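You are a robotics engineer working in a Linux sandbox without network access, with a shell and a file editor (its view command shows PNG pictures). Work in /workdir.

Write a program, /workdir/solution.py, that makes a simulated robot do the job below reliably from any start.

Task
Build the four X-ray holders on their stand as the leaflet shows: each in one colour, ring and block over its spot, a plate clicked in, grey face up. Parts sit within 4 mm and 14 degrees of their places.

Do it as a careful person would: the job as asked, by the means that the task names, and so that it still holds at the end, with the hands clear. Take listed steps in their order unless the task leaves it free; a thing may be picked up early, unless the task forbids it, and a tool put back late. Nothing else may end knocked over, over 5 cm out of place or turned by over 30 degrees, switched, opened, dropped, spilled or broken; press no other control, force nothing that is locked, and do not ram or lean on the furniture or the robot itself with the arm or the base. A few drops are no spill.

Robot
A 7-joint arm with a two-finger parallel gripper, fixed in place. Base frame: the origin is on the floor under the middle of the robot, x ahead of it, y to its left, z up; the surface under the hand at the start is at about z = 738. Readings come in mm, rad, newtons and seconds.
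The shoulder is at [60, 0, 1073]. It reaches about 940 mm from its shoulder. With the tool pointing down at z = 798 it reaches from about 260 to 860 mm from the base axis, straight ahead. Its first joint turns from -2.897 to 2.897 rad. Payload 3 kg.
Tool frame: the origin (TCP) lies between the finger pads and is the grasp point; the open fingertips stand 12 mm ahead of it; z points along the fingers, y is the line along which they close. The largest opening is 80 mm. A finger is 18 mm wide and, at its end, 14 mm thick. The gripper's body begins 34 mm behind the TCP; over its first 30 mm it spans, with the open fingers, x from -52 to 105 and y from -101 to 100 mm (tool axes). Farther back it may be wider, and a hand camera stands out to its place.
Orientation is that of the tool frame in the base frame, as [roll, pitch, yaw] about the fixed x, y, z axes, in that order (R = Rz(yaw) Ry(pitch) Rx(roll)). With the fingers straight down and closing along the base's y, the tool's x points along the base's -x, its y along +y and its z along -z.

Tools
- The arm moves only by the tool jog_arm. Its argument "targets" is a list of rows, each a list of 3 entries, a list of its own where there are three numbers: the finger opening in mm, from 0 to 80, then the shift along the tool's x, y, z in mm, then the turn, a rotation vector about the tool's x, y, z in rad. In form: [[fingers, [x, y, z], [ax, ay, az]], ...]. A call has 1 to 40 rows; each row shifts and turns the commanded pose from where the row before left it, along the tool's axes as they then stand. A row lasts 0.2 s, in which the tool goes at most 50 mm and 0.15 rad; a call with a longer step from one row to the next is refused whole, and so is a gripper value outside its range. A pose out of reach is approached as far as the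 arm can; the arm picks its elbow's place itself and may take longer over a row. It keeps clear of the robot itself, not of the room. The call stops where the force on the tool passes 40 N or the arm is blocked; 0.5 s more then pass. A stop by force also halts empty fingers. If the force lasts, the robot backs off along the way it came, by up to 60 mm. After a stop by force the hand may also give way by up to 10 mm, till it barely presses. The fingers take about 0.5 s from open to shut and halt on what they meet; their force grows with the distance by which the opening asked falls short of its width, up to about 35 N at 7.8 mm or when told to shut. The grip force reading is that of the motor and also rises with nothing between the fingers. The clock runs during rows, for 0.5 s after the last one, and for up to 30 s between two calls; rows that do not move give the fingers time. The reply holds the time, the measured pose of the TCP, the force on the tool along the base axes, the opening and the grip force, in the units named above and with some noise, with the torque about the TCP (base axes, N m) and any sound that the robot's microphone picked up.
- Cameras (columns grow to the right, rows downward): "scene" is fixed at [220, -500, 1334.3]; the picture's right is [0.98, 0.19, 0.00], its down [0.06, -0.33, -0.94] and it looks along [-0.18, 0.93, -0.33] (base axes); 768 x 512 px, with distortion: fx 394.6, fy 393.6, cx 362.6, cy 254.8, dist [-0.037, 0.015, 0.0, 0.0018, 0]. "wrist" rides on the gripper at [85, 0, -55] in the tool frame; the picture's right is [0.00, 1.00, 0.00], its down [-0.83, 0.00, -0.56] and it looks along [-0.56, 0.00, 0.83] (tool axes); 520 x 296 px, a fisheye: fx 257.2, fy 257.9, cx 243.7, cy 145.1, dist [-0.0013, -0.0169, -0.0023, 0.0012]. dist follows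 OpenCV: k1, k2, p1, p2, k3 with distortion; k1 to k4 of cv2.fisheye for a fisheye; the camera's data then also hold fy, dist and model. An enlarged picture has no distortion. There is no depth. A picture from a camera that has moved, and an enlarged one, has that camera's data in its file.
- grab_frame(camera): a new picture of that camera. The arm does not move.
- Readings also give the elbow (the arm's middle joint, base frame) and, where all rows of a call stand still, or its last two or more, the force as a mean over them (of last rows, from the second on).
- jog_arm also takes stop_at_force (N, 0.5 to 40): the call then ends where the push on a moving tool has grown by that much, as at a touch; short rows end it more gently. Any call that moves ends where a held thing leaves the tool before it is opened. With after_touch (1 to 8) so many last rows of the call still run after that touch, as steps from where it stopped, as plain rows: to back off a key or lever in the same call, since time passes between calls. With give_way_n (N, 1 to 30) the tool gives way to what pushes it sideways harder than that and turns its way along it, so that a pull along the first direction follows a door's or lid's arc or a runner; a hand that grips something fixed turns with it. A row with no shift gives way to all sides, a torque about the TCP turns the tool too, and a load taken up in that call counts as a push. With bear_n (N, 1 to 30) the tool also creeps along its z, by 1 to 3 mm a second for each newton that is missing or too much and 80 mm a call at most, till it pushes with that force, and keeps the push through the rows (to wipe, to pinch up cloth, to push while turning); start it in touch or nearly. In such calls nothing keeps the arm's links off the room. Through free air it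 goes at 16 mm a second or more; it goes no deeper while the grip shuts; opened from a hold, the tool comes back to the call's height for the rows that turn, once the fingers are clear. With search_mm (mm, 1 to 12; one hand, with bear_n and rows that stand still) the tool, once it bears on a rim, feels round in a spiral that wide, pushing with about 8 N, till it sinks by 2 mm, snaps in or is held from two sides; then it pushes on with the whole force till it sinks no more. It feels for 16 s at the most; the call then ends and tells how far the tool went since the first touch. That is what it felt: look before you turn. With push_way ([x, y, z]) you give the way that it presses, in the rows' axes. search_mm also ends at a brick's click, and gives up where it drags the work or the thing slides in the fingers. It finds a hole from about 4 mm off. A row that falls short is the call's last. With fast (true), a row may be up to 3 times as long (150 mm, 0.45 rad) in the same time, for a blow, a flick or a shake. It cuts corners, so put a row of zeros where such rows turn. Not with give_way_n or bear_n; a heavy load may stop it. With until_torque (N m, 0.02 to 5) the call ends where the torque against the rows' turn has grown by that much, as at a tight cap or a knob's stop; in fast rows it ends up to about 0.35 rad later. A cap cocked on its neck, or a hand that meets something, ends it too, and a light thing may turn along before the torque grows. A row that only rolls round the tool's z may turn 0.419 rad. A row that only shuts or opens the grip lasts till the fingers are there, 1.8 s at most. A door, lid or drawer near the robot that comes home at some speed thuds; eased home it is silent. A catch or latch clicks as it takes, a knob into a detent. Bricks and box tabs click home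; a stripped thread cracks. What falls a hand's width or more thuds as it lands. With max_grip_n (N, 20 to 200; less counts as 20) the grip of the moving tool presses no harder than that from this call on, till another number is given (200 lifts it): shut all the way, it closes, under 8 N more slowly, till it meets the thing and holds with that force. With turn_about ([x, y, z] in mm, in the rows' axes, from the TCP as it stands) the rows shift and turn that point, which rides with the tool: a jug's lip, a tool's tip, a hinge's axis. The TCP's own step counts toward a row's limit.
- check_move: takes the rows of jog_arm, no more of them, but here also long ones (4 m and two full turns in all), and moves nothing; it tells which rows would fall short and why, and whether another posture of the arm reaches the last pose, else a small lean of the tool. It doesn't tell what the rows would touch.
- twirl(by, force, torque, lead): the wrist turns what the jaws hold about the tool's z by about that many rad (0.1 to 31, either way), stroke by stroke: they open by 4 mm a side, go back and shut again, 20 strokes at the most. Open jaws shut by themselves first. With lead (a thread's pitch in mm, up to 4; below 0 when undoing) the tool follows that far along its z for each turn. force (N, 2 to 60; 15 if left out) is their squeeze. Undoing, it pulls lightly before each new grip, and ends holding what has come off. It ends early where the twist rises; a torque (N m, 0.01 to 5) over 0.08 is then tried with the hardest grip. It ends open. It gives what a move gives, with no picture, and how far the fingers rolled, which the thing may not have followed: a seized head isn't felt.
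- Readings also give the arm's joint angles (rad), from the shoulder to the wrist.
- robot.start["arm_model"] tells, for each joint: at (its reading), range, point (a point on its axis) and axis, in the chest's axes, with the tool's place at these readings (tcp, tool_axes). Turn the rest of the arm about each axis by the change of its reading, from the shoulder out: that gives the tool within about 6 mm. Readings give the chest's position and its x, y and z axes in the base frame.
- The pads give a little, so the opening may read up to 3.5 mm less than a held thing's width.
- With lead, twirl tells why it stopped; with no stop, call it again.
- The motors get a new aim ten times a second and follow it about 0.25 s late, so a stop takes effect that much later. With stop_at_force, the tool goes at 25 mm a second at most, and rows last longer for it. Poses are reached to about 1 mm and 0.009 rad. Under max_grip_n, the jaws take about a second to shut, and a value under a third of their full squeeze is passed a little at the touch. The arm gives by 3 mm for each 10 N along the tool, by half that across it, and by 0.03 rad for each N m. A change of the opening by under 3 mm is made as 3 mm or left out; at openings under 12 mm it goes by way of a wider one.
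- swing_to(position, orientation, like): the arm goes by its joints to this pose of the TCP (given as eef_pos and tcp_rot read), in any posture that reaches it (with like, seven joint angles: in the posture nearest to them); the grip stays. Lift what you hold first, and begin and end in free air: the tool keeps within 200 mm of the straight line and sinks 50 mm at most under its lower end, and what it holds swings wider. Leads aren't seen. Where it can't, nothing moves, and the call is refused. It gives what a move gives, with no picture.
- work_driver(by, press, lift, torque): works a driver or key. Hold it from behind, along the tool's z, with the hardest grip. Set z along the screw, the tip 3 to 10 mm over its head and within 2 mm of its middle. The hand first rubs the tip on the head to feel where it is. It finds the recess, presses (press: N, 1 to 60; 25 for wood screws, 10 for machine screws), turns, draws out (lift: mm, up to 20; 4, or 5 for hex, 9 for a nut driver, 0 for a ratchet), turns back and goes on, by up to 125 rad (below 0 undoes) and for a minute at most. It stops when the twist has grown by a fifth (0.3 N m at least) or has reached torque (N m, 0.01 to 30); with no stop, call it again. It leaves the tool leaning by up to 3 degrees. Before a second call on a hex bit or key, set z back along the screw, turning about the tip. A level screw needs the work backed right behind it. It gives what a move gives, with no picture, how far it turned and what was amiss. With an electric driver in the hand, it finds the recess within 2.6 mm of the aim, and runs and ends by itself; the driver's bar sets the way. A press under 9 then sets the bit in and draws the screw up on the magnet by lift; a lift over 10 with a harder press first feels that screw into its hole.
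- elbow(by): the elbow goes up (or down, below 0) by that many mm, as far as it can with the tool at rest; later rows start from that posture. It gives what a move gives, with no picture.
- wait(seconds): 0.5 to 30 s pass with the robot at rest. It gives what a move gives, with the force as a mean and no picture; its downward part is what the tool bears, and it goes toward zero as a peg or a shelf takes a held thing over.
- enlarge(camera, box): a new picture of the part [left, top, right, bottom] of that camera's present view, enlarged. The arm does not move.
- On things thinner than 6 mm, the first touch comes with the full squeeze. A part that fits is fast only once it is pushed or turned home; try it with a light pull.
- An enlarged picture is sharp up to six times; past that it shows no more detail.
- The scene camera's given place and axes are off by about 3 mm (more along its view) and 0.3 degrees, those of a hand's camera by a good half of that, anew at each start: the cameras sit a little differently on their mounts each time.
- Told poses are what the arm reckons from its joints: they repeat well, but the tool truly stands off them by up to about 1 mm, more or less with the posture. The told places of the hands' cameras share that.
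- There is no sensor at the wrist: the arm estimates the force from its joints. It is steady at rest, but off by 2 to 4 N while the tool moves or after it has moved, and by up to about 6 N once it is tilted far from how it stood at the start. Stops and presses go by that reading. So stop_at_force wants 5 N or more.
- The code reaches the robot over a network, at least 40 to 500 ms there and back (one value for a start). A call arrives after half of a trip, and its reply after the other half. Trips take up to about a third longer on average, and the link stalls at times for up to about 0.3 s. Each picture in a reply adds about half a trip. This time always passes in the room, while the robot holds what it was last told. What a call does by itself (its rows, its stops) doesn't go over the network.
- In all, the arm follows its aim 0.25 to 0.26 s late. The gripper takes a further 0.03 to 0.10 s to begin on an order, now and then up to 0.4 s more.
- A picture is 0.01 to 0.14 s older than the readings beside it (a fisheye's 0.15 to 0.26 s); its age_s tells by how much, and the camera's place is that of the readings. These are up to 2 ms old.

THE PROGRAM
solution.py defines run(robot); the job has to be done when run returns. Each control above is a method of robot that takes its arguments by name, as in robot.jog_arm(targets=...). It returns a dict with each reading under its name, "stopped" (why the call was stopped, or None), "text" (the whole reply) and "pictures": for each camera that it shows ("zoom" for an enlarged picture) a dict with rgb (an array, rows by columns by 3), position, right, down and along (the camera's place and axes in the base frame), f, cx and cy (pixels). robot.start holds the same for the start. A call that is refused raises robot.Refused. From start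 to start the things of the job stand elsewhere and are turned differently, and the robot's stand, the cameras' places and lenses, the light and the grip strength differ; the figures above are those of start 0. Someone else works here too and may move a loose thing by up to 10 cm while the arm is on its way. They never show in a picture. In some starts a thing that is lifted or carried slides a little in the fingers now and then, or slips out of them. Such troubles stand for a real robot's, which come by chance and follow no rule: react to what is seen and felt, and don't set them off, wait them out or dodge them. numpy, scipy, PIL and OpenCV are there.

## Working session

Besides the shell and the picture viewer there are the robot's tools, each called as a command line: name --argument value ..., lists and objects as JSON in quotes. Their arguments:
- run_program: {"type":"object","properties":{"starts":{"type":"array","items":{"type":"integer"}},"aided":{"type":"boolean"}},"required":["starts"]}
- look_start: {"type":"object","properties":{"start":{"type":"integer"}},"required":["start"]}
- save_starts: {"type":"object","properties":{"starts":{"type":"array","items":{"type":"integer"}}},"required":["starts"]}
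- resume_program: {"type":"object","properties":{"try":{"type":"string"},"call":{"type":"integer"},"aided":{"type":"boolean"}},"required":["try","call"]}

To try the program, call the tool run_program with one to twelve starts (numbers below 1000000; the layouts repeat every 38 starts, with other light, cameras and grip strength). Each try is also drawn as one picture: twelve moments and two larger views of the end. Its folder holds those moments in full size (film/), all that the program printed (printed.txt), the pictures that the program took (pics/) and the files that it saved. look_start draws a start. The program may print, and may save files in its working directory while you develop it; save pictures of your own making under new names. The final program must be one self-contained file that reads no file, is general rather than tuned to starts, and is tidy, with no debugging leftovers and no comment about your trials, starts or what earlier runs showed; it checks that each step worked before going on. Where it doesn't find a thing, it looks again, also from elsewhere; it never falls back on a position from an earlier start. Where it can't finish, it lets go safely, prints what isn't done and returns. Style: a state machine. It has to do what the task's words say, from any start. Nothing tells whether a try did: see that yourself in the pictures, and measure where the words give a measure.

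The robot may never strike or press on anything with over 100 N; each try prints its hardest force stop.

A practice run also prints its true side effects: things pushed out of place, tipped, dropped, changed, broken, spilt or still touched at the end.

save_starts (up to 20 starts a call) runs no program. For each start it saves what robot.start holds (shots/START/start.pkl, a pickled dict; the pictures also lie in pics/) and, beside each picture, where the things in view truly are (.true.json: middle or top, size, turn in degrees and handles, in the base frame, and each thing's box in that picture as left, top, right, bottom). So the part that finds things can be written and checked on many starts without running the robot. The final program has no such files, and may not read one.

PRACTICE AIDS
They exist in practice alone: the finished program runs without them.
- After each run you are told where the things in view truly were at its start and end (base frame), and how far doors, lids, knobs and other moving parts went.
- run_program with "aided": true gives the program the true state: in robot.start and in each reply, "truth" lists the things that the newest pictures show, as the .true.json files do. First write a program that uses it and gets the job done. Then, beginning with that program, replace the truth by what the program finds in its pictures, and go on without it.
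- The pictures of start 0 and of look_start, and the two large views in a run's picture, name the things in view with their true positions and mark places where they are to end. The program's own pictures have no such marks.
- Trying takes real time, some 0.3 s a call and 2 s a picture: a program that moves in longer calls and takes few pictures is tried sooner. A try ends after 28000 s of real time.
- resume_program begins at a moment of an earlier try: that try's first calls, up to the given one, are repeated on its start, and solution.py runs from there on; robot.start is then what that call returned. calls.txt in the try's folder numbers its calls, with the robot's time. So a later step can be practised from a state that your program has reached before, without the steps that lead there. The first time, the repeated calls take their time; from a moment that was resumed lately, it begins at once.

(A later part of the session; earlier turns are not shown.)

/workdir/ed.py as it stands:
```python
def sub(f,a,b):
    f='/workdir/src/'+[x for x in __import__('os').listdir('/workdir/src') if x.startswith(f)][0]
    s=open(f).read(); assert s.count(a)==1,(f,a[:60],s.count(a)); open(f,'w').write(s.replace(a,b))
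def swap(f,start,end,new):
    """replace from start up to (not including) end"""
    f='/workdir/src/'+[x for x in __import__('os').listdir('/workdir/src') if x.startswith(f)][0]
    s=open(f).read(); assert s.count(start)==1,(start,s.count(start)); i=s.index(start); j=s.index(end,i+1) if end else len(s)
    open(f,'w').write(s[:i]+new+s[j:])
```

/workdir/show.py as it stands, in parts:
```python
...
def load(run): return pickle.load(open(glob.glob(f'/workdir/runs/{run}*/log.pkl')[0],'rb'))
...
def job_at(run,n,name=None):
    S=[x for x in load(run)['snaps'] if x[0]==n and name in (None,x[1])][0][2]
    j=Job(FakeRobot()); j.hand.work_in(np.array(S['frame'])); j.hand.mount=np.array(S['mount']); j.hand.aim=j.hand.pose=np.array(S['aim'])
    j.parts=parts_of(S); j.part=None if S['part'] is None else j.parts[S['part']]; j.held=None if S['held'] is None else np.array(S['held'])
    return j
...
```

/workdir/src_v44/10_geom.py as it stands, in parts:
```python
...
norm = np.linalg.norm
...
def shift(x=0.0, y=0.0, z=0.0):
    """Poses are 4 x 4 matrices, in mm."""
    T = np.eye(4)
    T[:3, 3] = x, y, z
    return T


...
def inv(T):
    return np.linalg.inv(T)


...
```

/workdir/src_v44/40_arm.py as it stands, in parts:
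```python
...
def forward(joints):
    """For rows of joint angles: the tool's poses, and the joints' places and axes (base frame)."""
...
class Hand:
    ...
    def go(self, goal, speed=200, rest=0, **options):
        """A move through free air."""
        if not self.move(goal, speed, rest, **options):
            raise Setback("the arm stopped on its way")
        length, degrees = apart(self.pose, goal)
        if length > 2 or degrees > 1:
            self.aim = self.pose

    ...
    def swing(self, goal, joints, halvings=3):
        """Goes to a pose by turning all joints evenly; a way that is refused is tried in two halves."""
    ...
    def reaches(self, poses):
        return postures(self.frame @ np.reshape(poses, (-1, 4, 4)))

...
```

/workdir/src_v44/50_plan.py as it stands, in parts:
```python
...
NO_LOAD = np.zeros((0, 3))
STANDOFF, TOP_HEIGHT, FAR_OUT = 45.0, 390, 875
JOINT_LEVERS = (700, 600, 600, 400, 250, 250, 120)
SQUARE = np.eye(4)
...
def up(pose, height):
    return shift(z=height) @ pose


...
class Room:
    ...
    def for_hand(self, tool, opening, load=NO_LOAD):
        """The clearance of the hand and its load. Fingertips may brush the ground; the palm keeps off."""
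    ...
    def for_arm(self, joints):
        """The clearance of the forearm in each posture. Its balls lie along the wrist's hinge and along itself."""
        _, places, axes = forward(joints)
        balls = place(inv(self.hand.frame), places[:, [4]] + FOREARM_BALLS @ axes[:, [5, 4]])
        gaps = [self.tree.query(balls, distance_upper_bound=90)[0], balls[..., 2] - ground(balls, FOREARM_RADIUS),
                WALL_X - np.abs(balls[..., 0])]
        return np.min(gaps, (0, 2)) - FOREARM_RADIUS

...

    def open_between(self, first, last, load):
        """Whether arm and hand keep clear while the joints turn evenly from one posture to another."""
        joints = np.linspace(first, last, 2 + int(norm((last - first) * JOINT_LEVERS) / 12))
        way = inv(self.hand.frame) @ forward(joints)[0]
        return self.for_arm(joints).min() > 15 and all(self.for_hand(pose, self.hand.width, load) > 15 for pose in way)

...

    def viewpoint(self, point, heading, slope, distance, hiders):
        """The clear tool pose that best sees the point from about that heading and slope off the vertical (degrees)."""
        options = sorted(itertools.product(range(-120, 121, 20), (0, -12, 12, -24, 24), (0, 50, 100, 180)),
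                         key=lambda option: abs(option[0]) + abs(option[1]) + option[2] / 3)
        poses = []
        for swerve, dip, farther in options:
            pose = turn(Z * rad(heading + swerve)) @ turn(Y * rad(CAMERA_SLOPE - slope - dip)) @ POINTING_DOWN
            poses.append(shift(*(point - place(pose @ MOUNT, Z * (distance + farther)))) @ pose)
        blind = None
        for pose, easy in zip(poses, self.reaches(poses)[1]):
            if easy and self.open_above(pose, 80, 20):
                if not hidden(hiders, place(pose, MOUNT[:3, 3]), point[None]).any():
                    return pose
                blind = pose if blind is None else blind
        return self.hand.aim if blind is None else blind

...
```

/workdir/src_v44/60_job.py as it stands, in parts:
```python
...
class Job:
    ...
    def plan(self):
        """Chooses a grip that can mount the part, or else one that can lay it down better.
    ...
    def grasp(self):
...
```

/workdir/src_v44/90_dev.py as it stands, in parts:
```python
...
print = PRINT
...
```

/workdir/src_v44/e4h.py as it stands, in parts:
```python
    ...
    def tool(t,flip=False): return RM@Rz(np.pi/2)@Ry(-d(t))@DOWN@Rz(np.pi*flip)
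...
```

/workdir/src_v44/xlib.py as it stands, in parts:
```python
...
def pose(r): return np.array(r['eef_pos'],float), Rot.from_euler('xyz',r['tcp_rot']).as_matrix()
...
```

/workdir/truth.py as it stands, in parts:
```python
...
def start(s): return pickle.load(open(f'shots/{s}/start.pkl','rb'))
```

run_program --starts '[122,123,124,125,126,127,128,129]' --aided true

```text
start 122: the program ran to its end; ended at 1310 s after 755 calls; force stops 0; side effects: none; picture: runs/045_start122/film.png
truly, at the start (base frame, mm): teal collared arm middle [530.0, 339.0, 817.0], turned -52.0 degrees; teal aiming ring middle [780.0, 207.0, 764.0], turned -52.0 degrees; teal holder block middle [906.0, 64.0, 751.0], turned 9.0 degrees; orange collared arm middle [471.0, 292.0, 817.0], turned -52.0 degrees; orange aiming ring middle [355.0, 386.0, 764.0], turned -53.0 degrees; orange holder block middle [695.0, 146.0, 761.0], turned 127.0 degrees; purple collared arm middle [490.0, 390.0, 817.0], turned -52.0 degrees; purple aiming ring middle [719.0, 59.0, 764.0], turned -144.0 degrees; purple holder block middle [465.0, 449.0, 761.0], turned 75.0 degrees; green collared arm middle [431.0, 343.0, 817.0], turned -52.0 degrees; green aiming ring middle [505.0, 607.0, 764.0], turned 18.0 degrees; green holder block middle [419.0, 538.0, 761.0], turned 25.0 degrees; sleeved plate middle [586.0, 268.0, 765.0], turned -52.0 degrees; sleeved plate middle [523.0, 219.0, 765.0], turned -52.0 degrees; sleeved plate middle [632.0, 209.0, 765.0], turned -52.0 degrees; sleeved plate middle [570.0, 160.0, 765.0], turned -52.0 degrees
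truly, at the end (base frame, mm): teal collared arm middle [593.0, 473.0, 831.0], turned -52.0 degrees; teal aiming ring middle [569.0, 455.0, 829.0], turned -52.0 degrees; teal holder block middle [571.0, 456.0, 889.0], turned -52.0 degrees; orange collared arm middle [641.0, 412.0, 831.0], turned -52.0 degrees; orange aiming ring middle [617.0, 393.0, 829.0], turned -52.0 degrees; orange holder block middle [619.0, 395.0, 889.0], turned -52.0 degrees; purple collared arm middle [689.0, 351.0, 831.0], turned -52.0 degrees; purple aiming ring middle [665.0, 332.0, 829.0], turned -52.0 degrees; purple holder block middle [667.0, 334.0, 889.0], turned -52.0 degrees; green collared arm middle [738.0, 290.0, 831.0], turned -52.0 degrees; green aiming ring middle [714.0, 271.0, 829.0], turned -52.0 degrees; green holder block middle [715.0, 272.0, 889.0], turned -52.0 degrees; sleeved plate middle [660.0, 328.0, 905.0], turned -52.0 degrees; sleeved plate middle [563.0, 450.0, 905.0], turned -52.0 degrees; sleeved plate middle [708.0, 267.0, 905.0], turned -52.0 degrees; sleeved plate middle [612.0, 389.0, 905.0], turned -52.0 degrees
All four holders are built.

start 123: the program ran to its end; ended at 1335 s after 847 calls; force stops 0; side effects: none; picture: runs/045_start123/film.png
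truly, at the start (base frame, mm): teal collared arm middle [454.0, 404.0, 819.0], turned -42.0 degrees; teal aiming ring middle [723.0, 319.0, 765.0], turned -42.0 degrees; teal holder block middle [834.0, 174.0, 753.0], turned -13.0 degrees; orange collared arm middle [404.0, 348.0, 819.0], turned -42.0 degrees; orange aiming ring middle [343.0, 655.0, 765.0], turned -42.0 degrees; orange holder block middle [637.0, 226.0, 781.0], turned -42.0 degrees; purple collared arm middle [405.0, 447.0, 819.0], turned -42.0 degrees; purple aiming ring middle [601.0, 105.0, 765.0], turned -105.0 degrees; purple holder block middle [252.0, 534.0, 763.0], turned -77.0 degrees; green collared arm middle [356.0, 391.0, 819.0], turned -42.0 degrees; green aiming ring middle [411.0, 594.0, 765.0], turned -42.0 degrees; green holder block middle [226.0, 440.0, 763.0], turned 8.0 degrees; sleeved plate middle [521.0, 344.0, 767.0], turned -42.0 degrees; sleeved plate middle [468.0, 284.0, 767.0], turned -42.0 degrees; sleeved plate middle [578.0, 295.0, 767.0], turned -42.0 degrees; sleeved plate middle [525.0, 235.0, 767.0], turned -42.0 degrees
truly, at the end (base frame, mm): teal collared arm middle [492.0, 547.0, 833.0], turned -41.0 degrees; teal aiming ring middle [471.0, 525.0, 831.0], turned -41.0 degrees; teal holder block middle [473.0, 526.0, 891.0], turned -41.0 degrees; orange collared arm middle [550.0, 496.0, 833.0], turned -42.0 degrees; orange aiming ring middle [530.0, 473.0, 831.0], turned -42.0 degrees; orange holder block middle [531.0, 475.0, 891.0], turned -42.0 degrees; purple collared arm middle [608.0, 444.0, 833.0], turned -42.0 degrees; purple aiming ring middle [587.0, 422.0, 831.0], turned -42.0 degrees; purple holder block middle [588.0, 424.0, 891.0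], turned -42.0 degrees; green collared arm middle [667.0, 392.0, 833.0], turned -41.0 degrees; green aiming ring middle [646.0, 370.0, 831.0], turned -41.0 degrees; green holder block middle [647.0, 372.0, 891.0], turned -41.0 degrees; sleeved plate middle [582.0, 417.0, 907.0], turned -42.0 degrees; sleeved plate middle [467.0, 519.0, 907.0], turned -41.0 degrees; sleeved plate middle [641.0, 365.0, 907.0], turned -41.0 degrees; sleeved plate middle [525.0, 468.0, 907.0], turned -42.0 degrees
CARRY, the orange holder's block: the arm stopped on its way
GRASP, the teal holder's block: it does not lie in the fingers as it should
GRASP, the teal holder's block: the arm stopped on its way
GRASP, the teal holder's block: the arm stopped on its way
LOCATE, the teal holder's block: the arm stopped on its way
All four holders are built.

start 124: the program ran to its end; ended at 1268 s after 760 calls; force stops 0; side effects: none; picture: runs/045_start124/film.png
truly, at the start (base frame, mm): teal collared arm middle [500.0, 501.0, 812.0], turned -45.0 degrees; teal aiming ring middle [693.0, 315.0, 759.0], turned -10.0 degrees; teal holder block middle [779.0, 162.0, 746.0], turned 71.0 degrees; orange collared arm middle [447.0, 448.0, 812.0], turned -45.0 degrees; orange aiming ring middle [404.0, 758.0, 759.0], turned -45.0 degrees; orange holder block middle [583.0, 242.0, 750.0], turned 108.0 degrees; purple collared arm middle [454.0, 547.0, 812.0], turned -45.0 degrees; purple aiming ring middle [798.0, 273.0, 759.0], turned 55.0 degrees; purple holder block middle [322.0, 543.0, 756.0], turned 165.0 degrees; green collared arm middle [401.0, 494.0, 812.0], turned -45.0 degrees; green aiming ring middle [467.0, 706.0, 759.0], turned 137.0 degrees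; green holder block middle [380.0, 648.0, 756.0], turned 161.0 degrees; sleeved plate middle [564.0, 437.0, 760.0], turned -45.0 degrees; sleeved plate middle [507.0, 380.0, 760.0], turned -45.0 degrees; sleeved plate middle [617.0, 384.0, 760.0], turned -45.0 degrees; sleeved plate middle [560.0, 327.0, 760.0], turned -45.0 degrees
truly, at the end (base frame, mm): teal collared arm middle [546.0, 642.0, 826.0], turned -45.0 degrees; teal aiming ring middle [524.0, 621.0, 825.0], turned -45.0 degrees; teal holder block middle [526.0, 623.0, 885.0], turned -45.0 degrees; orange collared arm middle [602.0, 587.0, 826.0], turned -45.0 degrees; orange aiming ring middle [580.0, 565.0, 825.0], turned -45.0 degrees; orange holder block middle [581.0, 567.0, 885.0], turned -45.0 degrees; purple collared arm middle [657.0, 532.0, 826.0], turned -45.0 degrees; purple aiming ring middle [635.0, 510.0, 825.0], turned -45.0 degrees; purple holder block middle [636.0, 512.0, 885.0], turned -45.0 degrees; green collared arm middle [712.0, 477.0, 826.0], turned -45.0 degrees; green aiming ring middle [691.0, 455.0, 825.0], turned -45.0 degrees; green holder block middle [692.0, 457.0, 885.0], turned -45.0 degrees; sleeved plate middle [630.0, 505.0, 900.0], turned -45.0 degrees; sleeved plate middle [519.0, 616.0, 900.0], turned -45.0 degrees; sleeved plate middle [686.0, 450.0, 900.0], turned -45.0 degrees; sleeved plate middle [575.0, 560.0, 900.0], turned -45.0 degrees
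LAY_DOWN, the purple holder's block: the arm stopped on its way
All four holders are built.

start 125: the program ran to its end; ended at 1118 s after 708 calls; force stops 0; side effects: none; picture: runs/045_start125/film.png
truly, at the start (base frame, mm): teal collared arm middle [529.0, 268.0, 813.0], turned -59.0 degrees; teal aiming ring middle [756.0, 83.0, 759.0], turned 74.0 degrees; teal holder block middle [664.0, -58.0, 756.0], turned 173.0 degrees; orange collared arm middle [465.0, 229.0, 813.0], turned -59.0 degrees; orange aiming ring middle [510.0, 550.0, 759.0], turned -97.0 degrees; orange holder block middle [626.0, 72.0, 756.0], turned -54.0 degrees; purple collared arm middle [495.0, 324.0, 813.0], turned -59.0 degrees; purple aiming ring middle [863.0, -49.0, 749.0], turned 145.0 degrees; purple holder block middle [402.0, 462.0, 756.0], turned -11.0 degrees; green collared arm middle [431.0, 285.0, 813.0], turned -59.0 degrees; green aiming ring middle [545.0, 463.0, 759.0], turned -59.0 degrees; green holder block middle [339.0, 341.0, 752.0], turned -74.0 degrees; sleeved plate middle [575.0, 191.0, 761.0], turned -59.0 degrees; sleeved plate middle [507.0, 150.0, 761.0], turned -59.0 degrees; sleeved plate middle [614.0, 127.0, 761.0], turned -59.0 degrees; sleeved plate middle [546.0, 86.0, 761.0], turned -59.0 degrees
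truly, at the end (base frame, mm): teal collared arm middle [607.0, 394.0, 827.0], turned -59.0 degrees; teal aiming ring middle [581.0, 379.0, 825.0], turned -59.0 degrees; teal holder block middle [583.0, 380.0, 885.0], turned -59.0 degrees; orange collared arm middle [648.0, 327.0, 827.0], turned -59.0 degrees; orange aiming ring middle [622.0, 311.0, 825.0], turned -59.0 degrees; orange holder block middle [624.0, 312.0, 885.0], turned -59.0 degrees; purple collared arm middle [688.0, 261.0, 827.0], turned -59.0 degrees; purple aiming ring middle [662.0, 245.0, 825.0], turned -59.0 degrees; purple holder block middle [663.0, 247.0, 885.0], turned -59.0 degrees; green collared arm middle [729.0, 194.0, 827.0], turned -59.0 degrees; green aiming ring middle [702.0, 178.0, 825.0], turned -59.0 degrees; green holder block middle [704.0, 180.0, 885.0], turned -59.0 degrees; sleeved plate middle [655.0, 242.0, 900.0], turned -59.0 degrees; sleeved plate middle [575.0, 375.0, 900.0], turned -59.0 degrees; sleeved plate middle [696.0, 175.0, 900.0], turned -59.0 degrees; sleeved plate middle [616.0, 307.0, 900.0], turned -59.0 degrees
All four holders are built.

start 126: the program ran to its end; ended at 1223 s after 724 calls; force stops 0; side effects: none; picture: runs/045_start126/film.png
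truly, at the start (base frame, mm): teal collared arm middle [374.0, 465.0, 807.0], turned -35.0 degrees; teal aiming ring middle [651.0, 410.0, 753.0], turned -35.0 degrees; teal holder block middle [658.0, 224.0, 750.0], turned 8.0 degrees; orange collared arm middle [331.0, 403.0, 807.0], turned -35.0 degrees; orange aiming ring middle [235.0, 702.0, 753.0], turned -35.0 degrees; orange holder block middle [521.0, 261.0, 750.0], turned -44.0 degrees; purple collared arm middle [321.0, 502.0, 807.0], turned -35.0 degrees; purple aiming ring middle [718.0, 325.0, 753.0], turned -69.0 degrees; purple holder block middle [214.0, 573.0, 750.0], turned -37.0 degrees; green collared arm middle [278.0, 441.0, 807.0], turned -35.0 degrees; green aiming ring middle [311.0, 649.0, 753.0], turned -35.0 degrees; green holder block middle [204.0, 472.0, 750.0], turned -103.0 degrees; sleeved plate middle [448.0, 413.0, 755.0], turned -35.0 degrees; sleeved plate middle [402.0, 348.0, 755.0], turned -35.0 degrees; sleeved plate middle [509.0, 370.0, 755.0], turned -35.0 degrees; sleeved plate middle [463.0, 304.0, 755.0], turned -35.0 degrees
truly, at the end (base frame, mm): teal aiming ring middle [378.0, 587.0, 819.0], turned -35.0 degrees; teal holder block middle [379.0, 589.0, 879.0], turned -35.0 degrees; orange collared arm middle [459.0, 567.0, 821.0], turned -35.0 degrees; orange aiming ring middle [442.0, 542.0, 819.0], turned -35.0 degrees; orange holder block middle [443.0, 544.0, 879.0], turned -35.0 degrees; purple collared arm middle [523.0, 522.0, 821.0], turned -35.0 degrees; purple aiming ring middle [506.0, 497.0, 819.0], turned -35.0 degrees; purple holder block middle [507.0, 499.0, 879.0], turned -35.0 degrees; green collared arm middle [587.0, 477.0, 821.0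], turned -35.0 degrees; green aiming ring middle [569.0, 452.0, 819.0], turned -35.0 degrees; green holder block middle [570.0, 454.0, 879.0], turned -35.0 degrees; sleeved plate middle [502.0, 491.0, 894.0], turned -35.0 degrees; sleeved plate middle [374.0, 581.0, 894.0], turned -35.0 degrees; sleeved plate middle [565.0, 447.0, 894.0], turned -35.0 degrees; sleeved plate middle [438.0, 536.0, 894.0], turned -35.0 degrees; holder stand middle [476.0, 522.0, 769.0], turned -35.0 degrees
GRASP, the green holder's arm: the arm stopped on its way
All four holders are built.

start 127: the program ran to its end; ended at 1341 s after 720 calls; force stops 0; side effects: none; picture: runs/045_start127/film.png
truly, at the start (base frame, mm): teal collared arm middle [347.0, 457.0, 818.0], turned -37.0 degrees; teal aiming ring middle [639.0, 375.0, 764.0], turned 42.0 degrees; teal holder block middle [732.0, 347.0, 756.0], turned -148.0 degrees; orange collared arm middle [302.0, 398.0, 818.0], turned -37.0 degrees; orange aiming ring middle [219.0, 700.0, 764.0], turned -37.0 degrees; orange holder block middle [488.0, 239.0, 761.0], turned 123.0 degrees; purple collared arm middle [296.0, 497.0, 818.0], turned -37.0 degrees; purple aiming ring middle [719.0, 236.0, 754.0], turned -101.0 degrees; purple holder block middle [173.0, 619.0, 761.0], turned -3.0 degrees; green collared arm middle [250.0, 438.0, 818.0], turned -37.0 degrees; green aiming ring middle [292.0, 644.0, 764.0], turned -37.0 degrees; green holder block middle [93.0, 575.0, 757.0], turned -135.0 degrees; sleeved plate middle [419.0, 403.0, 766.0], turned -37.0 degrees; sleeved plate middle [370.0, 339.0, 766.0], turned -37.0 degrees; sleeved plate middle [478.0, 357.0, 766.0], turned -37.0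 degrees; sleeved plate middle [429.0, 294.0, 766.0], turned -37.0 degrees
truly, at the end (base frame, mm): teal aiming ring middle [356.0, 579.0, 830.0], turned -37.0 degrees; teal holder block middle [358.0, 581.0, 890.0], turned -37.0 degrees; orange collared arm middle [437.0, 556.0, 832.0], turned -37.0 degrees; orange aiming ring middle [418.0, 532.0, 830.0], turned -37.0 degrees; orange holder block middle [420.0, 533.0, 890.0], turned -37.0 degrees; purple collared arm middle [499.0, 508.0, 832.0], turned -38.0 degrees; purple aiming ring middle [480.0, 484.0, 830.0], turned -38.0 degrees; purple holder block middle [482.0, 486.0, 890.0], turned -38.0 degrees; green collared arm middle [560.0, 461.0, 832.0], turned -37.0 degrees; green aiming ring middle [542.0, 437.0, 830.0], turned -37.0 degrees; green holder block middle [543.0, 439.0, 890.0], turned -37.0 degrees; sleeved plate middle [476.0, 478.0, 906.0], turned -38.0 degrees; sleeved plate middle [352.0, 574.0, 906.0], turned -37.0 degrees; sleeved plate middle [538.0, 431.0, 906.0], turned -38.0 degrees; sleeved plate middle [415.0, 526.0, 906.0], turned -38.0 degrees; holder stand middle [451.0, 510.0, 780.0], turned -37.0 degrees
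GRASP, the teal holder's ring: it has moved
All four holders are built.

start 128: the program ran to its end; ended at 1050 s after 732 calls; force stops 0; side effects: none; picture: runs/045_start128/film.png
truly, at the start (base frame, mm): teal collared arm middle [674.0, 11.0, 813.0], turned -91.0 degrees; teal aiming ring middle [850.0, -314.0, 759.0], turned -165.0 degrees; teal holder block middle [580.0, -314.0, 756.0], turned -112.0 degrees; orange collared arm middle [599.0, 13.0, 813.0], turned -91.0 degrees; orange aiming ring middle [794.0, 259.0, 759.0], turned -91.0 degrees; orange holder block middle [645.0, -233.0, 756.0], turned 70.0 degrees; purple collared arm middle [676.0, 76.0, 813.0], turned -91.0 degrees; purple aiming ring middle [766.0, -432.0, 749.0], turned 83.0 degrees; purple holder block middle [698.0, 192.0, 768.0], turned 24.0 degrees; green collared arm middle [601.0, 78.0, 813.0], turned -91.0 degrees; green aiming ring middle [792.0, 167.0, 759.0], turned -91.0 degrees; green holder block middle [622.0, 228.0, 756.0], turned 12.0 degrees; sleeved plate middle [672.0, -79.0, 761.0], turned -91.0 degrees; sleeved plate middle [592.0, -77.0, 761.0], turned -91.0 degrees; sleeved plate middle [671.0, -154.0, 761.0], turned -91.0 degrees; sleeved plate middle [591.0, -152.0, 761.0], turned -91.0 degrees
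truly, at the end (base frame, mm): teal collared arm middle [808.0, 75.0, 827.0], turned -91.0 degrees; teal aiming ring middle [778.0, 76.0, 825.0], turned -91.0 degrees; teal holder block middle [780.0, 76.0, 885.0], turned -91.0 degrees; orange collared arm middle [807.0, -3.0, 827.0], turned -91.0 degrees; orange aiming ring middle [776.0, -2.0, 825.0], turned -91.0 degrees; orange holder block middle [778.0, -2.0, 885.0], turned -91.0 degrees; purple collared arm middle [805.0, -81.0, 827.0], turned -91.0 degrees; purple aiming ring middle [774.0, -80.0, 825.0], turned -91.0 degrees; purple holder block middle [777.0, -81.0, 885.0], turned -91.0 degrees; green collared arm middle [803.0, -159.0, 827.0], turned -91.0 degrees; green aiming ring middle [773.0, -158.0, 825.0], turned -91.0 degrees; green holder block middle [775.0, -158.0, 885.0], turned -91.0 degrees; sleeved plate middle [767.0, -80.0, 900.0], turned -91.0 degrees; sleeved plate middle [771.0, 77.0, 900.0], turned -91.0 degrees; sleeved plate middle [766.0, -158.0, 900.0], turned -91.0 degrees; sleeved plate middle [769.0, -2.0, 900.0], turned -91.0 degrees
All four holders are built.

start 129: the program ran to its end; ended at 1372 s after 870 calls; force stops 0; side effects: none; picture: runs/045_start129/film.png
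truly, at the start (base frame, mm): teal collared arm middle [590.0, 341.0, 807.0], turned -58.0 degrees; teal aiming ring middle [824.0, 183.0, 754.0], turned -58.0 degrees; teal holder block middle [858.0, 5.0, 741.0], turned -108.0 degrees; orange collared arm middle [526.0, 301.0, 807.0], turned -58.0 degrees; orange aiming ring middle [554.0, 614.0, 754.0], turned -58.0 degrees; orange holder block middle [708.0, 131.0, 751.0], turned -131.0 degrees; purple collared arm middle [555.0, 396.0, 807.0], turned -58.0 degrees; purple aiming ring middle [821.0, 84.0, 754.0], turned 28.0 degrees; purple holder block middle [415.0, 527.0, 751.0], turned -114.0 degrees; green collared arm middle [491.0, 356.0, 807.0], turned -58.0 degrees; green aiming ring middle [602.0, 536.0, 754.0], turned -58.0 degrees; green holder block middle [422.0, 380.0, 751.0], turned -4.0 degrees; sleeved plate middle [637.0, 265.0, 755.0], turned -58.0 degrees; sleeved plate middle [570.0, 222.0, 755.0], turned -58.0 degrees; sleeved plate middle [677.0, 201.0, 755.0], turned -58.0 degrees; sleeved plate middle [609.0, 159.0, 755.0], turned -58.0 degrees
truly, at the end (base frame, mm): teal collared arm middle [666.0, 469.0, 821.0], turned -58.0 degrees; teal aiming ring middle [640.0, 452.0, 819.0], turned -58.0 degrees; teal holder block middle [642.0, 454.0, 879.0], turned -58.0 degrees; orange collared arm middle [708.0, 402.0, 821.0], turned -58.0 degrees; orange aiming ring middle [682.0, 386.0, 819.0], turned -58.0 degrees; orange holder block middle [683.0, 388.0, 879.0], turned -58.0 degrees; purple collared arm middle [749.0, 336.0, 821.0], turned -58.0 degrees; purple aiming ring middle [723.0, 320.0, 819.0], turned -58.0 degrees; purple holder block middle [725.0, 321.0, 879.0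], turned -58.0 degrees; green collared arm middle [791.0, 270.0, 821.0], turned -58.0 degrees; green aiming ring middle [765.0, 254.0, 819.0], turned -58.0 degrees; green holder block middle [767.0, 254.0, 879.0], turned -58.0 degrees; sleeved plate middle [717.0, 316.0, 895.0], turned -58.0 degrees; sleeved plate middle [634.0, 449.0, 895.0], turned -58.0 degrees; sleeved plate middle [759.0, 249.0, 895.0], turned -58.0 degrees; sleeved plate middle [676.0, 383.0, 895.0], turned -58.0 degrees
CARRY, the teal holder's arm: the arm stopped on its way
GRASP, the teal holder's arm: the arm stopped on its way
GRASP, the purple holder's ring: it has moved
All four holders are built.
```

```bash
cd /workdir && for s in 123 124 126 129; do echo "== $s"; grep -n -B6 "stopped on its way" runs/045_start$s/detail.txt | grep -v "    fit" | cut -c1-420; done; grep -c leant runs/045_*/detail.txt
```

```text
== 123
307-PLAN the orange holder's block calls 495-495 t785 cpu 0.8
308-    pick cost 1.0 opening 36 tilt 7 pad [ 0.   0.6 24.5] dir [ 0.    0.1  -0.99] tumble False skew [0. 0. 0.]
309-GRASP the orange holder's block calls 495-502 t797 cpu 0.1
311-    #504 swing_to t799.7 at [ 203.8 -117.4  209.9] F[-0.7  0.8  1.5] w0.0 the held thing left the tool; the commanded pose is now the measured one ['heard: thud']
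312-CARRY the orange holder's block calls 502-504 t800 cpu 0.3
313:!! CARRY, the orange holder's block: the arm stopped on its way
--
372-    TRUTH [ 447.4 -104.    -5.5] tilt 29 mine [ 444.8 -103.8   -3.9]
373-PLAN the teal holder's block calls 602-602 t953 cpu 0.7
374-    pick cost 7.7 opening 36 tilt 17 pad [ 0.   1.7 24.4] dir [ 0.   -0.21 -0.98] tumble False skew [0. 0. 0.]
375-    #603 jog_arm t956.4 at [ 421.2 -116.4  278.7] F[-2.   1.5  0.7] w79.6  ['out of reach, approached as far as the arm can: row 5 (row 5: the arm is stretched; short by 36.0 mm and 0.0 rad)']
376-GRASP the teal holder's block calls 602-603 t956 cpu 0.2
377:!! GRASP, the teal holder's block: the arm stopped on its way
--
382-    TRUTH [ 447.4 -104.    -5.5] tilt 29 mine [ 444.8 -103.9   -3.9]
383-PLAN the teal holder's block calls 611-611 t966 cpu 0.7
384-    pick cost 7.7 opening 36 tilt 17 pad [ 0.   1.7 24.4] dir [ 0.   -0.21 -0.98] tumble False skew [0. 0. 0.]
385-    #612 jog_arm t968.7 at [ 436.6 -129.3  278. ] F[-1.   2.   0.4] w79.6  ['out of reach, approached as far as the arm can: row 5 (row 5: the arm is stretched; short by 37.0 mm and 0.0 rad)']
386-GRASP the teal holder's block calls 611-612 t969 cpu 0.2
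387:!! GRASP, the teal holder's block: the arm stopped on its way
--
393-PLAN the teal holder's block calls 620-620 t979 cpu 0.0
394-    pick cost 7.7 opening 36 tilt 17 pad [ 0.   1.7 24.4] dir [ 0.   -0.21 -0.98] tumble False skew [0. 0. 0.]
395-SHOVE the teal holder's block calls 620-626 t1009 cpu 16.0
396-    #631 jog_arm t1016.9 at [ 434.7 -128.9  280.1] F[-0.7  2.7  0.9] w80.0  ['out of reach, approached as far as the arm can: row 5 (row 5: the arm is stretched; short by 21.0 mm and 0.0 rad)']
397-LOCATE the teal holder's block calls 626-631 t1017 cpu 0.3
398-    TRUTH [ 390.6 -139.2   -5.5] tilt 29 mine [ 444.7 -104.1   -3.9]
399:!! LOCATE, the teal holder's block: the arm stopped on its way
== 124
255-    pick cost 8.2 opening 36 tilt 1 pad [ 0.   2.8 24. ] dir [ 0.   -0.5  -0.87] tumble True skew [0. 0. 0.]
256-GRASP the purple holder's block calls 413-420 t717 cpu 0.1
258-    #423 swing_to t722.4 at [-197.8 -220.8   56.5] F[ 1.3  0.1 -0.1] w0.0 the held thing left the tool; the commanded pose is now the measured one 
259-LAY_DOWN the purple holder's block calls 420-423 t722 cpu 0.2
261:!! LAY_DOWN, the purple holder's block: the arm stopped on its way
== 126
65-    TRUTH [-115.6 -207.9   62.5] tilt 0 mine [-115.  -207.9   62.5]
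66-PLAN the green holder's arm calls 125-125 t225 cpu 1.4
67-    pick cost 5.3 opening 18 tilt 6 pad [  0.   -0.4 112.5] dir [ 0.    0.1  -0.99] tumble False skew [0. 0. 0.]
68-    #132 jog_arm t241.4 at [-114.7 -208.9  150.2] F[-1.1  2.1 -0.2] w0.0 stopped in row 4: the held thing left the tool; the commanded pose is now the measured one 
69-GRASP the green holder's arm calls 125-132 t241 cpu 0.1
71:!! GRASP, the green holder's arm: the arm stopped on its way
== 129
85-PLAN the teal holder's arm calls 159-159 t262 cpu 0.9
86-    pick cost 3.8 opening 18 tilt 12 pad [  0.   -0.7 112.4] dir [ 0.    0.21 -0.98] tumble False skew [0. 0. 0.]
87-GRASP the teal holder's arm calls 159-166 t274 cpu 0.1
89-    #167 jog_arm t275.7 at [ -49.6 -135.2  180.4] F[-1.4 -0.1 -0.1] w0.0 stopped in row 1: the held thing left the tool; the commanded pose is now the measured one 
90-CARRY the teal holder's arm calls 166-167 t276 cpu 0.1
91:!! CARRY, the teal holder's arm: the arm stopped on its way
--
138-    TRUTH [ -39.5 -148.2   75.4] tilt 17 mine [ -36.9 -147.3   75.3]
139-PLAN the teal holder's arm calls 238-238 t396 cpu 0.9
140-    pick cost 5.7 opening 18 tilt 42 pad [  0.   -1.1 112.3] dir [ 0.    0.31 -0.95] tumble False skew [0. 0. 0.]
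141-    #245 jog_arm t414.6 at [ -18.1 -160.8  144.6] F[-0.6 -0.1 -0.8] w0.0 stopped in row 3: the held thing left the tool; the commanded pose is now the measured one 
142-GRASP the teal holder's arm calls 238-245 t415 cpu 0.1
144:!! GRASP, the teal holder's arm: the arm stopped on its way
runs/045_start122/detail.txt:0
runs/045_start123/detail.txt:0
runs/045_start124/detail.txt:0
runs/045_start125/detail.txt:0
runs/045_start126/detail.txt:0
runs/045_start127/detail.txt:0
runs/045_start128/detail.txt:0
runs/045_start129/detail.txt:0
```

```bash
cd /workdir && sed -n 355,420p runs/045_start123/detail.txt | cut -c1-260; cat show.py | head -70
```

```text
GRASP the teal holder's block calls 566-572 t906 cpu 0.1
    fit teal block pics [133] x1 share 0.91 n252 [370.84 -24.85  -7.46] r[28.5  7.4 28.3]
!! GRASP, the teal holder's block: it does not lie in the fingers as it should
RECOVER the teal holder's block calls 572-574 t909 cpu 0.0
LOCATE the teal holder's block calls 574-581 t918 cpu 2.8
    fit teal block pics [135, 134] x8 share 0.82 n147 [429.28 -74.76 -10.96] r[27.5  5.4 28.6]
    fit teal block pics [135] x8 share 1.00 n88 [430.46 -76.7  -10.71] r[25.   4.2 28.9]
    fit teal block pics [134] x8 share 0.98 n56 [428.14 -75.89  -8.16] r[28.3  8.8 28.6]
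    TRUTH [ 447.4 -104.    -5.5] tilt 29 mine None
SURVEY the teal holder's block calls 581-596 t944 cpu 1.9
    fit light plate pics [136, 137, 138] x4 share 1.00 n308 [  39.87 -214.29   12.18] r[-0.1  0.   0.1]
    fit teal block pics [136, 137, 138] x2 share 0.81 n258 [426.11 -76.56  -7.45] r[27.5  8.1 29.4]
    fit teal block pics [137] x4 share 0.81 n258 [426.01 -76.6   -7.31] r[27.6  8.1 29.4]
    fit teal block pics [140, 139] x1 share 0.99 n538 [428.38 -75.09  -9.14] r[28.   7.8 29.2]
    TRUTH [ 447.4 -104.    -5.5] tilt 29 mine [ 444.9 -103.7   -3.9]
LOCATE the teal holder's block calls 596-602 t953 cpu 0.2
    fit teal block pics [142, 141] x1 share 0.97 n517 [428.31 -75.22  -8.4 ] r[28.1  7.7 29.3]
    TRUTH [ 447.4 -104.    -5.5] tilt 29 mine [ 444.8 -103.8   -3.9]
PLAN the teal holder's block calls 602-602 t953 cpu 0.7
    pick cost 7.7 opening 36 tilt 17 pad [ 0.   1.7 24.4] dir [ 0.   -0.21 -0.98] tumble False skew [0. 0. 0.]
    #603 jog_arm t956.4 at [ 421.2 -116.4  278.7] F[-2.   1.5  0.7] w79.6  ['out of reach, approached as far as the arm can: row 5 (row 5: the arm is stretched; short by 36.0 mm and 0.0 rad)']
GRASP the teal holder's block calls 602-603 t956 cpu 0.2
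!! GRASP, the teal holder's block: the arm stopped on its way
    #605 jog_arm t958.6 at [ 420.6 -117.8  286.1] F[-1.4  1.   0.3] w79.6  ['out of reach, approached as far as the arm can: row 1 (row 1: the arm is stretched; short by 8.0 mm and 0.0 rad)']
RECOVER the teal holder's block calls 603-605 t959 cpu 0.0
LOCATE the teal holder's block calls 605-611 t966 cpu 0.2
    fit teal block pics [144, 143] x1 share 0.97 n539 [428.27 -75.3   -8.77] r[28.2  7.6 29.4]
    TRUTH [ 447.4 -104.    -5.5] tilt 29 mine [ 444.8 -103.9   -3.9]
PLAN the teal holder's block calls 611-611 t966 cpu 0.7
    pick cost 7.7 opening 36 tilt 17 pad [ 0.   1.7 24.4] dir [ 0.   -0.21 -0.98] tumble False skew [0. 0. 0.]
    #612 jog_arm t968.7 at [ 436.6 -129.3  278. ] F[-1.   2.   0.4] w79.6  ['out of reach, approached as far as the arm can: row 5 (row 5: the arm is stretched; short by 37.0 mm and 0.0 rad)']
GRASP the teal holder's block calls 611-612 t969 cpu 0.2
!! GRASP, the teal holder's block: the arm stopped on its way
    #614 jog_arm t971.1 at [ 436.4 -129.5  281.5] F[0.  2.8 1.5] w79.6  ['out of reach, approached as far as the arm can: row 1 (row 1: the arm is stretched; short by 12.0 mm and 0.0 rad)']
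RECOVER the teal holder's block calls 612-614 t971 cpu 0.0
LOCATE the teal holder's block calls 614-620 t979 cpu 0.2
    fit teal block pics [146, 145] x1 share 0.93 n540 [428.21 -75.43  -8.76] r[28.5  7.3 29.4]
    TRUTH [ 447.4 -104.    -5.5] tilt 29 mine [ 444.7 -104.1   -3.9]
PLAN the teal holder's block calls 620-620 t979 cpu 0.0
    pick cost 7.7 opening 36 tilt 17 pad [ 0.   1.7 24.4] dir [ 0.   -0.21 -0.98] tumble False skew [0. 0. 0.]
SHOVE the teal holder's block calls 620-626 t1009 cpu 16.0
    #631 jog_arm t1016.9 at [ 434.7 -128.9  280.1] F[-0.7  2.7  0.9] w80.0  ['out of reach, approached as far as the arm can: row 5 (row 5: the arm is stretched; short by 21.0 mm and 0.0 rad)']
LOCATE the teal holder's block calls 626-631 t1017 cpu 0.3
    TRUTH [ 390.6 -139.2   -5.5] tilt 29 mine [ 444.7 -104.1   -3.9]
!! LOCATE, the teal holder's block: the arm stopped on its way
    #633 jog_arm t1019.1 at [ 434.5 -129.3  283.1] F[-0.4  2.6  1. ] w80.0  ['out of reach, approached as far as the arm can: row 1 (row 1: the arm is stretched; short by 12.0 mm and 0.0 rad)']
RECOVER the teal holder's block calls 631-633 t1019 cpu 0.0
LOCATE the teal holder's block calls 633-645 t1040 cpu 6.8
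    fit teal block pics [149, 148] x16 share 0.92 n261 [ 377.95 -107.78   -8.8 ] r[30.3  5.  17.7]
    fit teal block pics [149] x16 share 0.99 n132 [ 377.28 -107.67   -8.4 ] r[28.5  4.9 17.7]
    fit teal block pics [148] x8 share 1.00 n126 [ 377.99 -107.98   -8.82] r[28.2  4.6 17.5]
    fit teal block pics [151, 150] x4 share 0.83 n524 [ 377.46 -106.96   -8.95] r[28.4  4.5 17.6]
    fit teal block pics [151] x6 share 0.97 n267 [ 376.95 -106.95   -9.23] r[28.3  4.6 17.5]
    fit teal block pics [150] x5 share 1.00 n257 [ 377.84 -107.06   -9.43] r[28.2  4.7 17.5]
    TRUTH [ 390.6 -139.2   -5.5] tilt 29 mine [ 387.6 -138.4   -3.9]
PLAN the teal holder's block calls 645-645 t1040 cpu 0.7
    pick cost 4.3 opening 36 tilt 35 pad [ 0.   0.6 24.5] dir [ 0.    0.1  -0.99] tumble False skew [0. 0. 0.]
GRASP the teal holder's block calls 645-652 t1056 cpu 0.1
    fit teal block pics [152] x1 share 0.90 n252 [ 377.3  -106.64   -7.5 ] r[28.8  4.6 17.5]
CARRY the teal holder's block calls 652-655 t1063 cpu 0.6
ALIGN the teal holder's block calls 655-662 t1070 cpu 0.3
    fit teal block pics [153] x1 share 0.99 n235 [-118.64   -1.29  160.95] r[ 0.9 -0.5  0.7]
    fit teal arm pics [153] x2 share 0.82 n36 [-116.62   -0.96   13.68] r[ 0.4 -0.5 -0.1]
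    fit teal block pics [154] x1 share 1.00 n236 [-117.35   -1.6   146.39] r[ 0.3 -0.4 -0. ]
    fit teal arm pics [154] x1 share 0.93 n53 [-116.73   -0.9    13.69] r[ 0.4 -0.5 -0.1]
    held vs grasp [-0.83  0.64  0.1 ] r[0.3 0.2 0.5] seat [-117.56   -1.67  116.48] r[ 0.4 -0.5 -0.1] now [-117.63   -1.27  140.97] r[ 0.4 -0.4  0. ]
"""show.py RUN idx,idx,... [cols] [scale] [raw]"""
import sys
from dev2 import *
def load(run): return pickle.load(open(glob.glob(f'/workdir/runs/{run}*/log.pkl')[0],'rb'))
KINDS={k.name:k for k in STEPS+(STATION,)}
def parts_of(s):
    parts=[p for k,c,T,d,t in s['parts'] if k=='socket' for p in holder(c,np.array(T))]
    for p,(k,c,T,d,t) in zip(parts,s['parts']): p.pose,p.done,p.tries=None if T is None else np.array(T),d,t
    return parts
def pic_of(e,without=None):
    d=dict(e['data']); d['rgb']=cv2.imdecode(d['rgb'],1)
    p=Picture(d,inv(e['frame']),e['mount'],e['white'])
    p.hiders=[(FINGER,p.tool@turn(Z*a)@shift(y=e['width']/2-0.7)) for a in (0,np.pi)]
    p.raw=d['rgb']
    if without is not None: p.hiders+=[(FIXTURES,np.eye(4))]+[(q.kind.solid,q.pose) for q in parts_of(e['snap']) if q.pose is not None and (q.colour+' '+q.kind.name) not in without]
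    return p
def show(L,idx,cols=3,scale=1,raw=False,out='tmp/a.png'):
    ims=[]
    for i in idx:
        e=L[i]; p=pic_of(e); best={}
        for k,c,T,sh,n in e['fits']:
            if k in KINDS and ((k,c) not in best or merit(Fit(T,sh,n))>merit(best[k,c])): best[k,c]=Fit(T,sh,n)
        p.rgb=p.raw
        im=draw(p,[] if raw else [(s,f.pose) for (k,c),f in best.items() for s,_ in KINDS[k].looks if f.share>0.2])
        cv2.putText(im,'%d #%d %s'%(i,e['n'],e['state']),(4,16),0,0.55,(0,0,255),2)
        ims.append(im)
    mont(ims,out,cols,scale)
if __name__=='__main__':
    a=sys.argv; idx=[j for x in a[2].split(',') for j in (range(int(x.split('-')[0]),int(x.split('-')[1])+1) if '-' in x else [int(x)])]
    show(load(a[1])['log'],idx,int(a[3]) if len(a)>3 else 3,float(a[4]) if len(a)>4 else 1,len(a)>5)
class FakeRobot:
    Refused=RuntimeError
    def __init__(s): s.start=start(0)
def job_at(run,n,name=None):
    S=[x for x in load(run)['snaps'] if x[0]==n and name in (None,x[1])][0][2]
    j=Job(FakeRobot()); j.hand.work_in(np.array(S['frame'])); j.hand.mount=np.array(S['mount']); j.hand.aim=j.hand.pose=np.array(S['aim'])
    j.parts=parts_of(S); j.part=None if S['part'] is None else j.parts[S['part']]; j.held=None if S['held'] is None else np.array(S['held'])
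    return j
def fmt(T): return '%s r%s' % (T[:3, 3].round(2), np.degrees(rotvec(T)).round(1))
def frame_of(s):
    c,yaw=matframe(truth(s)); m=np.mean(ARM_CUPS+PLATE_RESTS,0)
    return shift(*c)@turn(Z*yaw)@shift(*-m)
```

```bash
cd /workdir && export OMP_NUM_THREADS=1 OPENBLAS_NUM_THREADS=1 && cat > tmp/t1.py <<'E'
from show import *
j=job_at('045_start123',602,'PLAN'); j.plan(); h=j.hand; h.width=80
pick=j.pick; goal=shift(*pick.way_in)@pick.pose@pick.grasp.tool@pick.skew
room=j.room()
for height in range(0,391,30):
    s,e=(up(p,max(0,height-p[2,3])) for p in (h.aim,goal))
    q,easy=h.reaches([s,e])
    err=norm((forward(q)[0]-h.frame@np.array([s,e]))[:,:3,3],axis=1)
    print(height,easy,err.round(1),q[:,3].round(2),room.for_arm(q).round(),[round(room.for_hand(p,80)) for p in (s,e)])
E
./py tmp/t1.py; grep -n "range" -A1 start0/*.json 2>/dev/null | head; ./py - <<'E'
import pickle
s=pickle.load(open('/workdir/shots/0/start.pkl','rb'))
print([j['range'] for j in s['arm_model']['joints']] if 'joints' in s['arm_model'] else s['arm_model'])
E
```

```text
0 [ True  True] [0. 0.] [0.95 1.05] [128. 111.] [50, 6]
30 [ True  True] [0. 0.] [0.95 1.05] [128. 111.] [50, 6]
60 [ True  True] [0. 0.] [0.95 1.05] [128. 111.] [50, 6]
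90 [ True  True] [0. 0.] [0.95 1.07] [128. 110.] [50, 6]
120 [ True  True] [0. 0.] [0.95 1.08] [128. 110.] [50, 6]
150 [ True  True] [0. 0.] [0.93 1.07] [128. 109.] [50, 6]
180 [ True  True] [0. 0.] [0.9  1.06] [128. 109.] [50, 6]
210 [ True  True] [0. 0.] [0.84 1.03] [128. 108.] [50, 6]
240 [ True  True] [0. 0.] [0.75 0.98] [128. 107.] [50, 6]
270 [False  True] [0.1 0. ] [0.56 0.92] [127. 106.] [50, 6]
300 [False  True] [7.3 0. ] [0.35 0.82] [132. 105.] [50, 6]
330 [False False] [17.1  0. ] [0.31 0.66] [138. 103.] [50, 6]
360 [False False] [26.2  5.9] [0.33 0.56] [144. 106.] [50, 6]
390 [False False] [42.9 17.2] [0.12 0.33] [155. 111.] [50, 6]
{'at': [1.31929, -0.01798, 0.00436, 2.167, 0.00052, 0.9917, 1.32296], 'range': [[-2.86234, 2.86234], [-1.72788, 1.72788], [-2.86234, 2.86234], [0.10472, 3.03687], [-2.86234, 2.86234], [-0.57596, 3.12414], [-3.64774, 2.07694]], 'point': [[60.0, 0.0, 0.0], [60.0, 0.0, 0.0], [58.6, -5.5, 315.9], [78.8, 74.5, 317.4], [168.5, 430.0, 176.7], [168.5, 430.0, 176.7], [190.0, 515.4, 69.8]], 'axis': [[0.0, 0.0, 1.0], [-0.9685, 0.2489, 0.0], [-0.0045, -0.0174, 0.9998], [-0.9696, 0.2447, -0.0001], [0.205, 0.812, -0.5465], [-0.9695, 0.245, 0.0004], [-0.0002, 0.001, -1.0]], 'slides': [False, False, False, False, False, False, False], 'tcp': [190.0, 515.5, -30.2], 'tool_axes': [[-1.0, -0.0003, 0.0002], [-0.0003, 1.0, 0.001], [-0.0002, 0.001, -1.0]]}
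```

```bash
cd /workdir && export OMP_NUM_THREADS=1 OPENBLAS_NUM_THREADS=1 && cat ed.py && cat > tmp/e.py <<'E'
from ed import *
swap('50','    def open_between(self','    def viewpoint(self','''    def open_between(self, first, last, load, margin):
        """Whether arm and hand keep that clearance while the joints turn evenly from one posture to another."""
        joints = np.linspace(first, last, 2 + int(norm((last - first) * JOINT_LEVERS) / 12))
        return self.for_arm(joints).min() > margin and all(
            self.for_hand(pose, self.hand.width, load) > margin for pose in inv(self.hand.frame) @ forward(joints)[0])

    def ladder(self, pose):
        """The pose raised to each height of travel, or till the arm is nearly stretched; each with its posture."""
        poses = np.array([up(pose, max(0, height - pose[2, 3])) for height in TRAVEL_HEIGHTS])
        joints = self.hand.reaches(poses)[0]
        rungs = np.minimum(np.arange(len(poses)), np.cumprod(joints[1:, 3] > STRETCHED_ELBOW).sum())
        return zip(poses[rungs], joints[rungs])

    def travel(self, goal, opening, load=NO_LOAD):
        """Takes the hand up, across and down to a pose, by the lowest way that is clear, or else by the highest."""
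        hand = self.hand
        ways = list(zip(self.ladder(hand.aim), self.ladder(goal)))
        for margin, ((start, first), (end, last)) in [*itertools.product((15, 8, 2), ways), (-np.inf, ways[-1])]:
            if start[2, 3] > hand.aim[2, 3]:
                if not self.open_between(first, last, load, margin):
                    continue
                hand.go(start)
            if self.open_between(hand.joints, last, load, margin):
                break
        hand.swing(end, last)
        hand.opening = opening
        hand.go(goal, rest=3)

''')
sub('50','STANDOFF, TOP_HEIGHT, FAR_OUT = 45.0, 390, 875\n','STANDOFF, FAR_OUT, STRETCHED_ELBOW = 45.0, 875, 0.65\nTRAVEL_HEIGHTS = range(0, 391, 30)\n')
E
./py tmp/e.py && grep -n "TOP_HEIGHT\|open_between" src/[0-9]*.py *.py | grep -v solution; sed -n 88,125p src/50_plan.py
```

```text
def sub(f,a,b):
    f='/workdir/src/'+[x for x in __import__('os').listdir('/workdir/src') if x.startswith(f)][0]
    s=open(f).read(); assert s.count(a)==1,(f,a[:60],s.count(a)); open(f,'w').write(s.replace(a,b))
def swap(f,start,end,new):
    """replace from start up to (not including) end"""
    f='/workdir/src/'+[x for x in __import__('os').listdir('/workdir/src') if x.startswith(f)][0]
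    s=open(f).read(); assert s.count(start)==1,(start,s.count(start)); i=s.index(start); j=s.index(end,i+1) if end else len(s)
    open(f,'w').write(s[:i]+new+s[j:])
src/50_plan.py:113:    def open_between(self, first, last, load, margin):
src/50_plan.py:132:                if not self.open_between(first, last, load, margin):
src/50_plan.py:135:            if self.open_between(hand.joints, last, load, margin):
        near = place(inv(tool), self.points)
        near = near[((near > [-80, -130, -300]) & (near < [140, 130, 40])).all(1)]
        fingers, palm, load = (place(tool, points) for points in (finger_points(opening), PALM_SKIN, load))
        return min(finger_room(near[np.abs(near[:, 0]) < 40], opening), PALM.distance(near).min(initial=99) - 3,
                   (fingers[:, 2] - ground(fingers, 1)).min() + 1.8, (palm[:, 2] - ground(palm, 8)).min() - 3,
                   WALL_X - np.abs(palm[:, 0]).max(), self.around(load), (load[:, 2] - ground(load)).min(initial=99))

    def for_arm(self, joints):
        """The clearance of the forearm in each posture. Its balls lie along the wrist's hinge and along itself."""
        _, places, axes = forward(joints)
        balls = place(inv(self.hand.frame), places[:, [4]] + FOREARM_BALLS @ axes[:, [5, 4]])
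        gaps = [self.tree.query(balls, distance_upper_bound=90)[0], balls[..., 2] - ground(balls, FOREARM_RADIUS),
                WALL_X - np.abs(balls[..., 0])]
        return np.min(gaps, (0, 2)) - FOREARM_RADIUS

    def reaches(self, poses):
        """The postures for tool poses, and which of them are in easy reach and keep the forearm clear."""
        joints, easy = self.hand.reaches(poses)
        easy[easy] = self.for_arm(joints[easy]) > 10
        return joints, easy

    def open_above(self, tool, opening, margin):
        """Whether the hand can come straight down to a pose with that clearance."""
        return all(self.for_hand(up(tool, height), opening) > margin for height in range(0, 141, 20))

    def open_between(self, first, last, load, margin):
        """Whether arm and hand keep that clearance while the joints turn evenly from one posture to another."""
        joints = np.linspace(first, last, 2 + int(norm((last - first) * JOINT_LEVERS) / 12))
        return self.for_arm(joints).min() > margin and all(
            self.for_hand(pose, self.hand.width, load) > margin for pose in inv(self.hand.frame) @ forward(joints)[0])

    def ladder(self, pose):
        """The pose raised to each height of travel, or till the arm is nearly stretched; each with its posture."""
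        poses = np.array([up(pose, max(0, height - pose[2, 3])) for height in TRAVEL_HEIGHTS])
        joints = self.hand.reaches(poses)[0]
        rungs = np.minimum(np.arange(len(poses)), np.cumprod(joints[1:, 3] > STRETCHED_ELBOW).sum())
        return zip(poses[rungs], joints[rungs])
```

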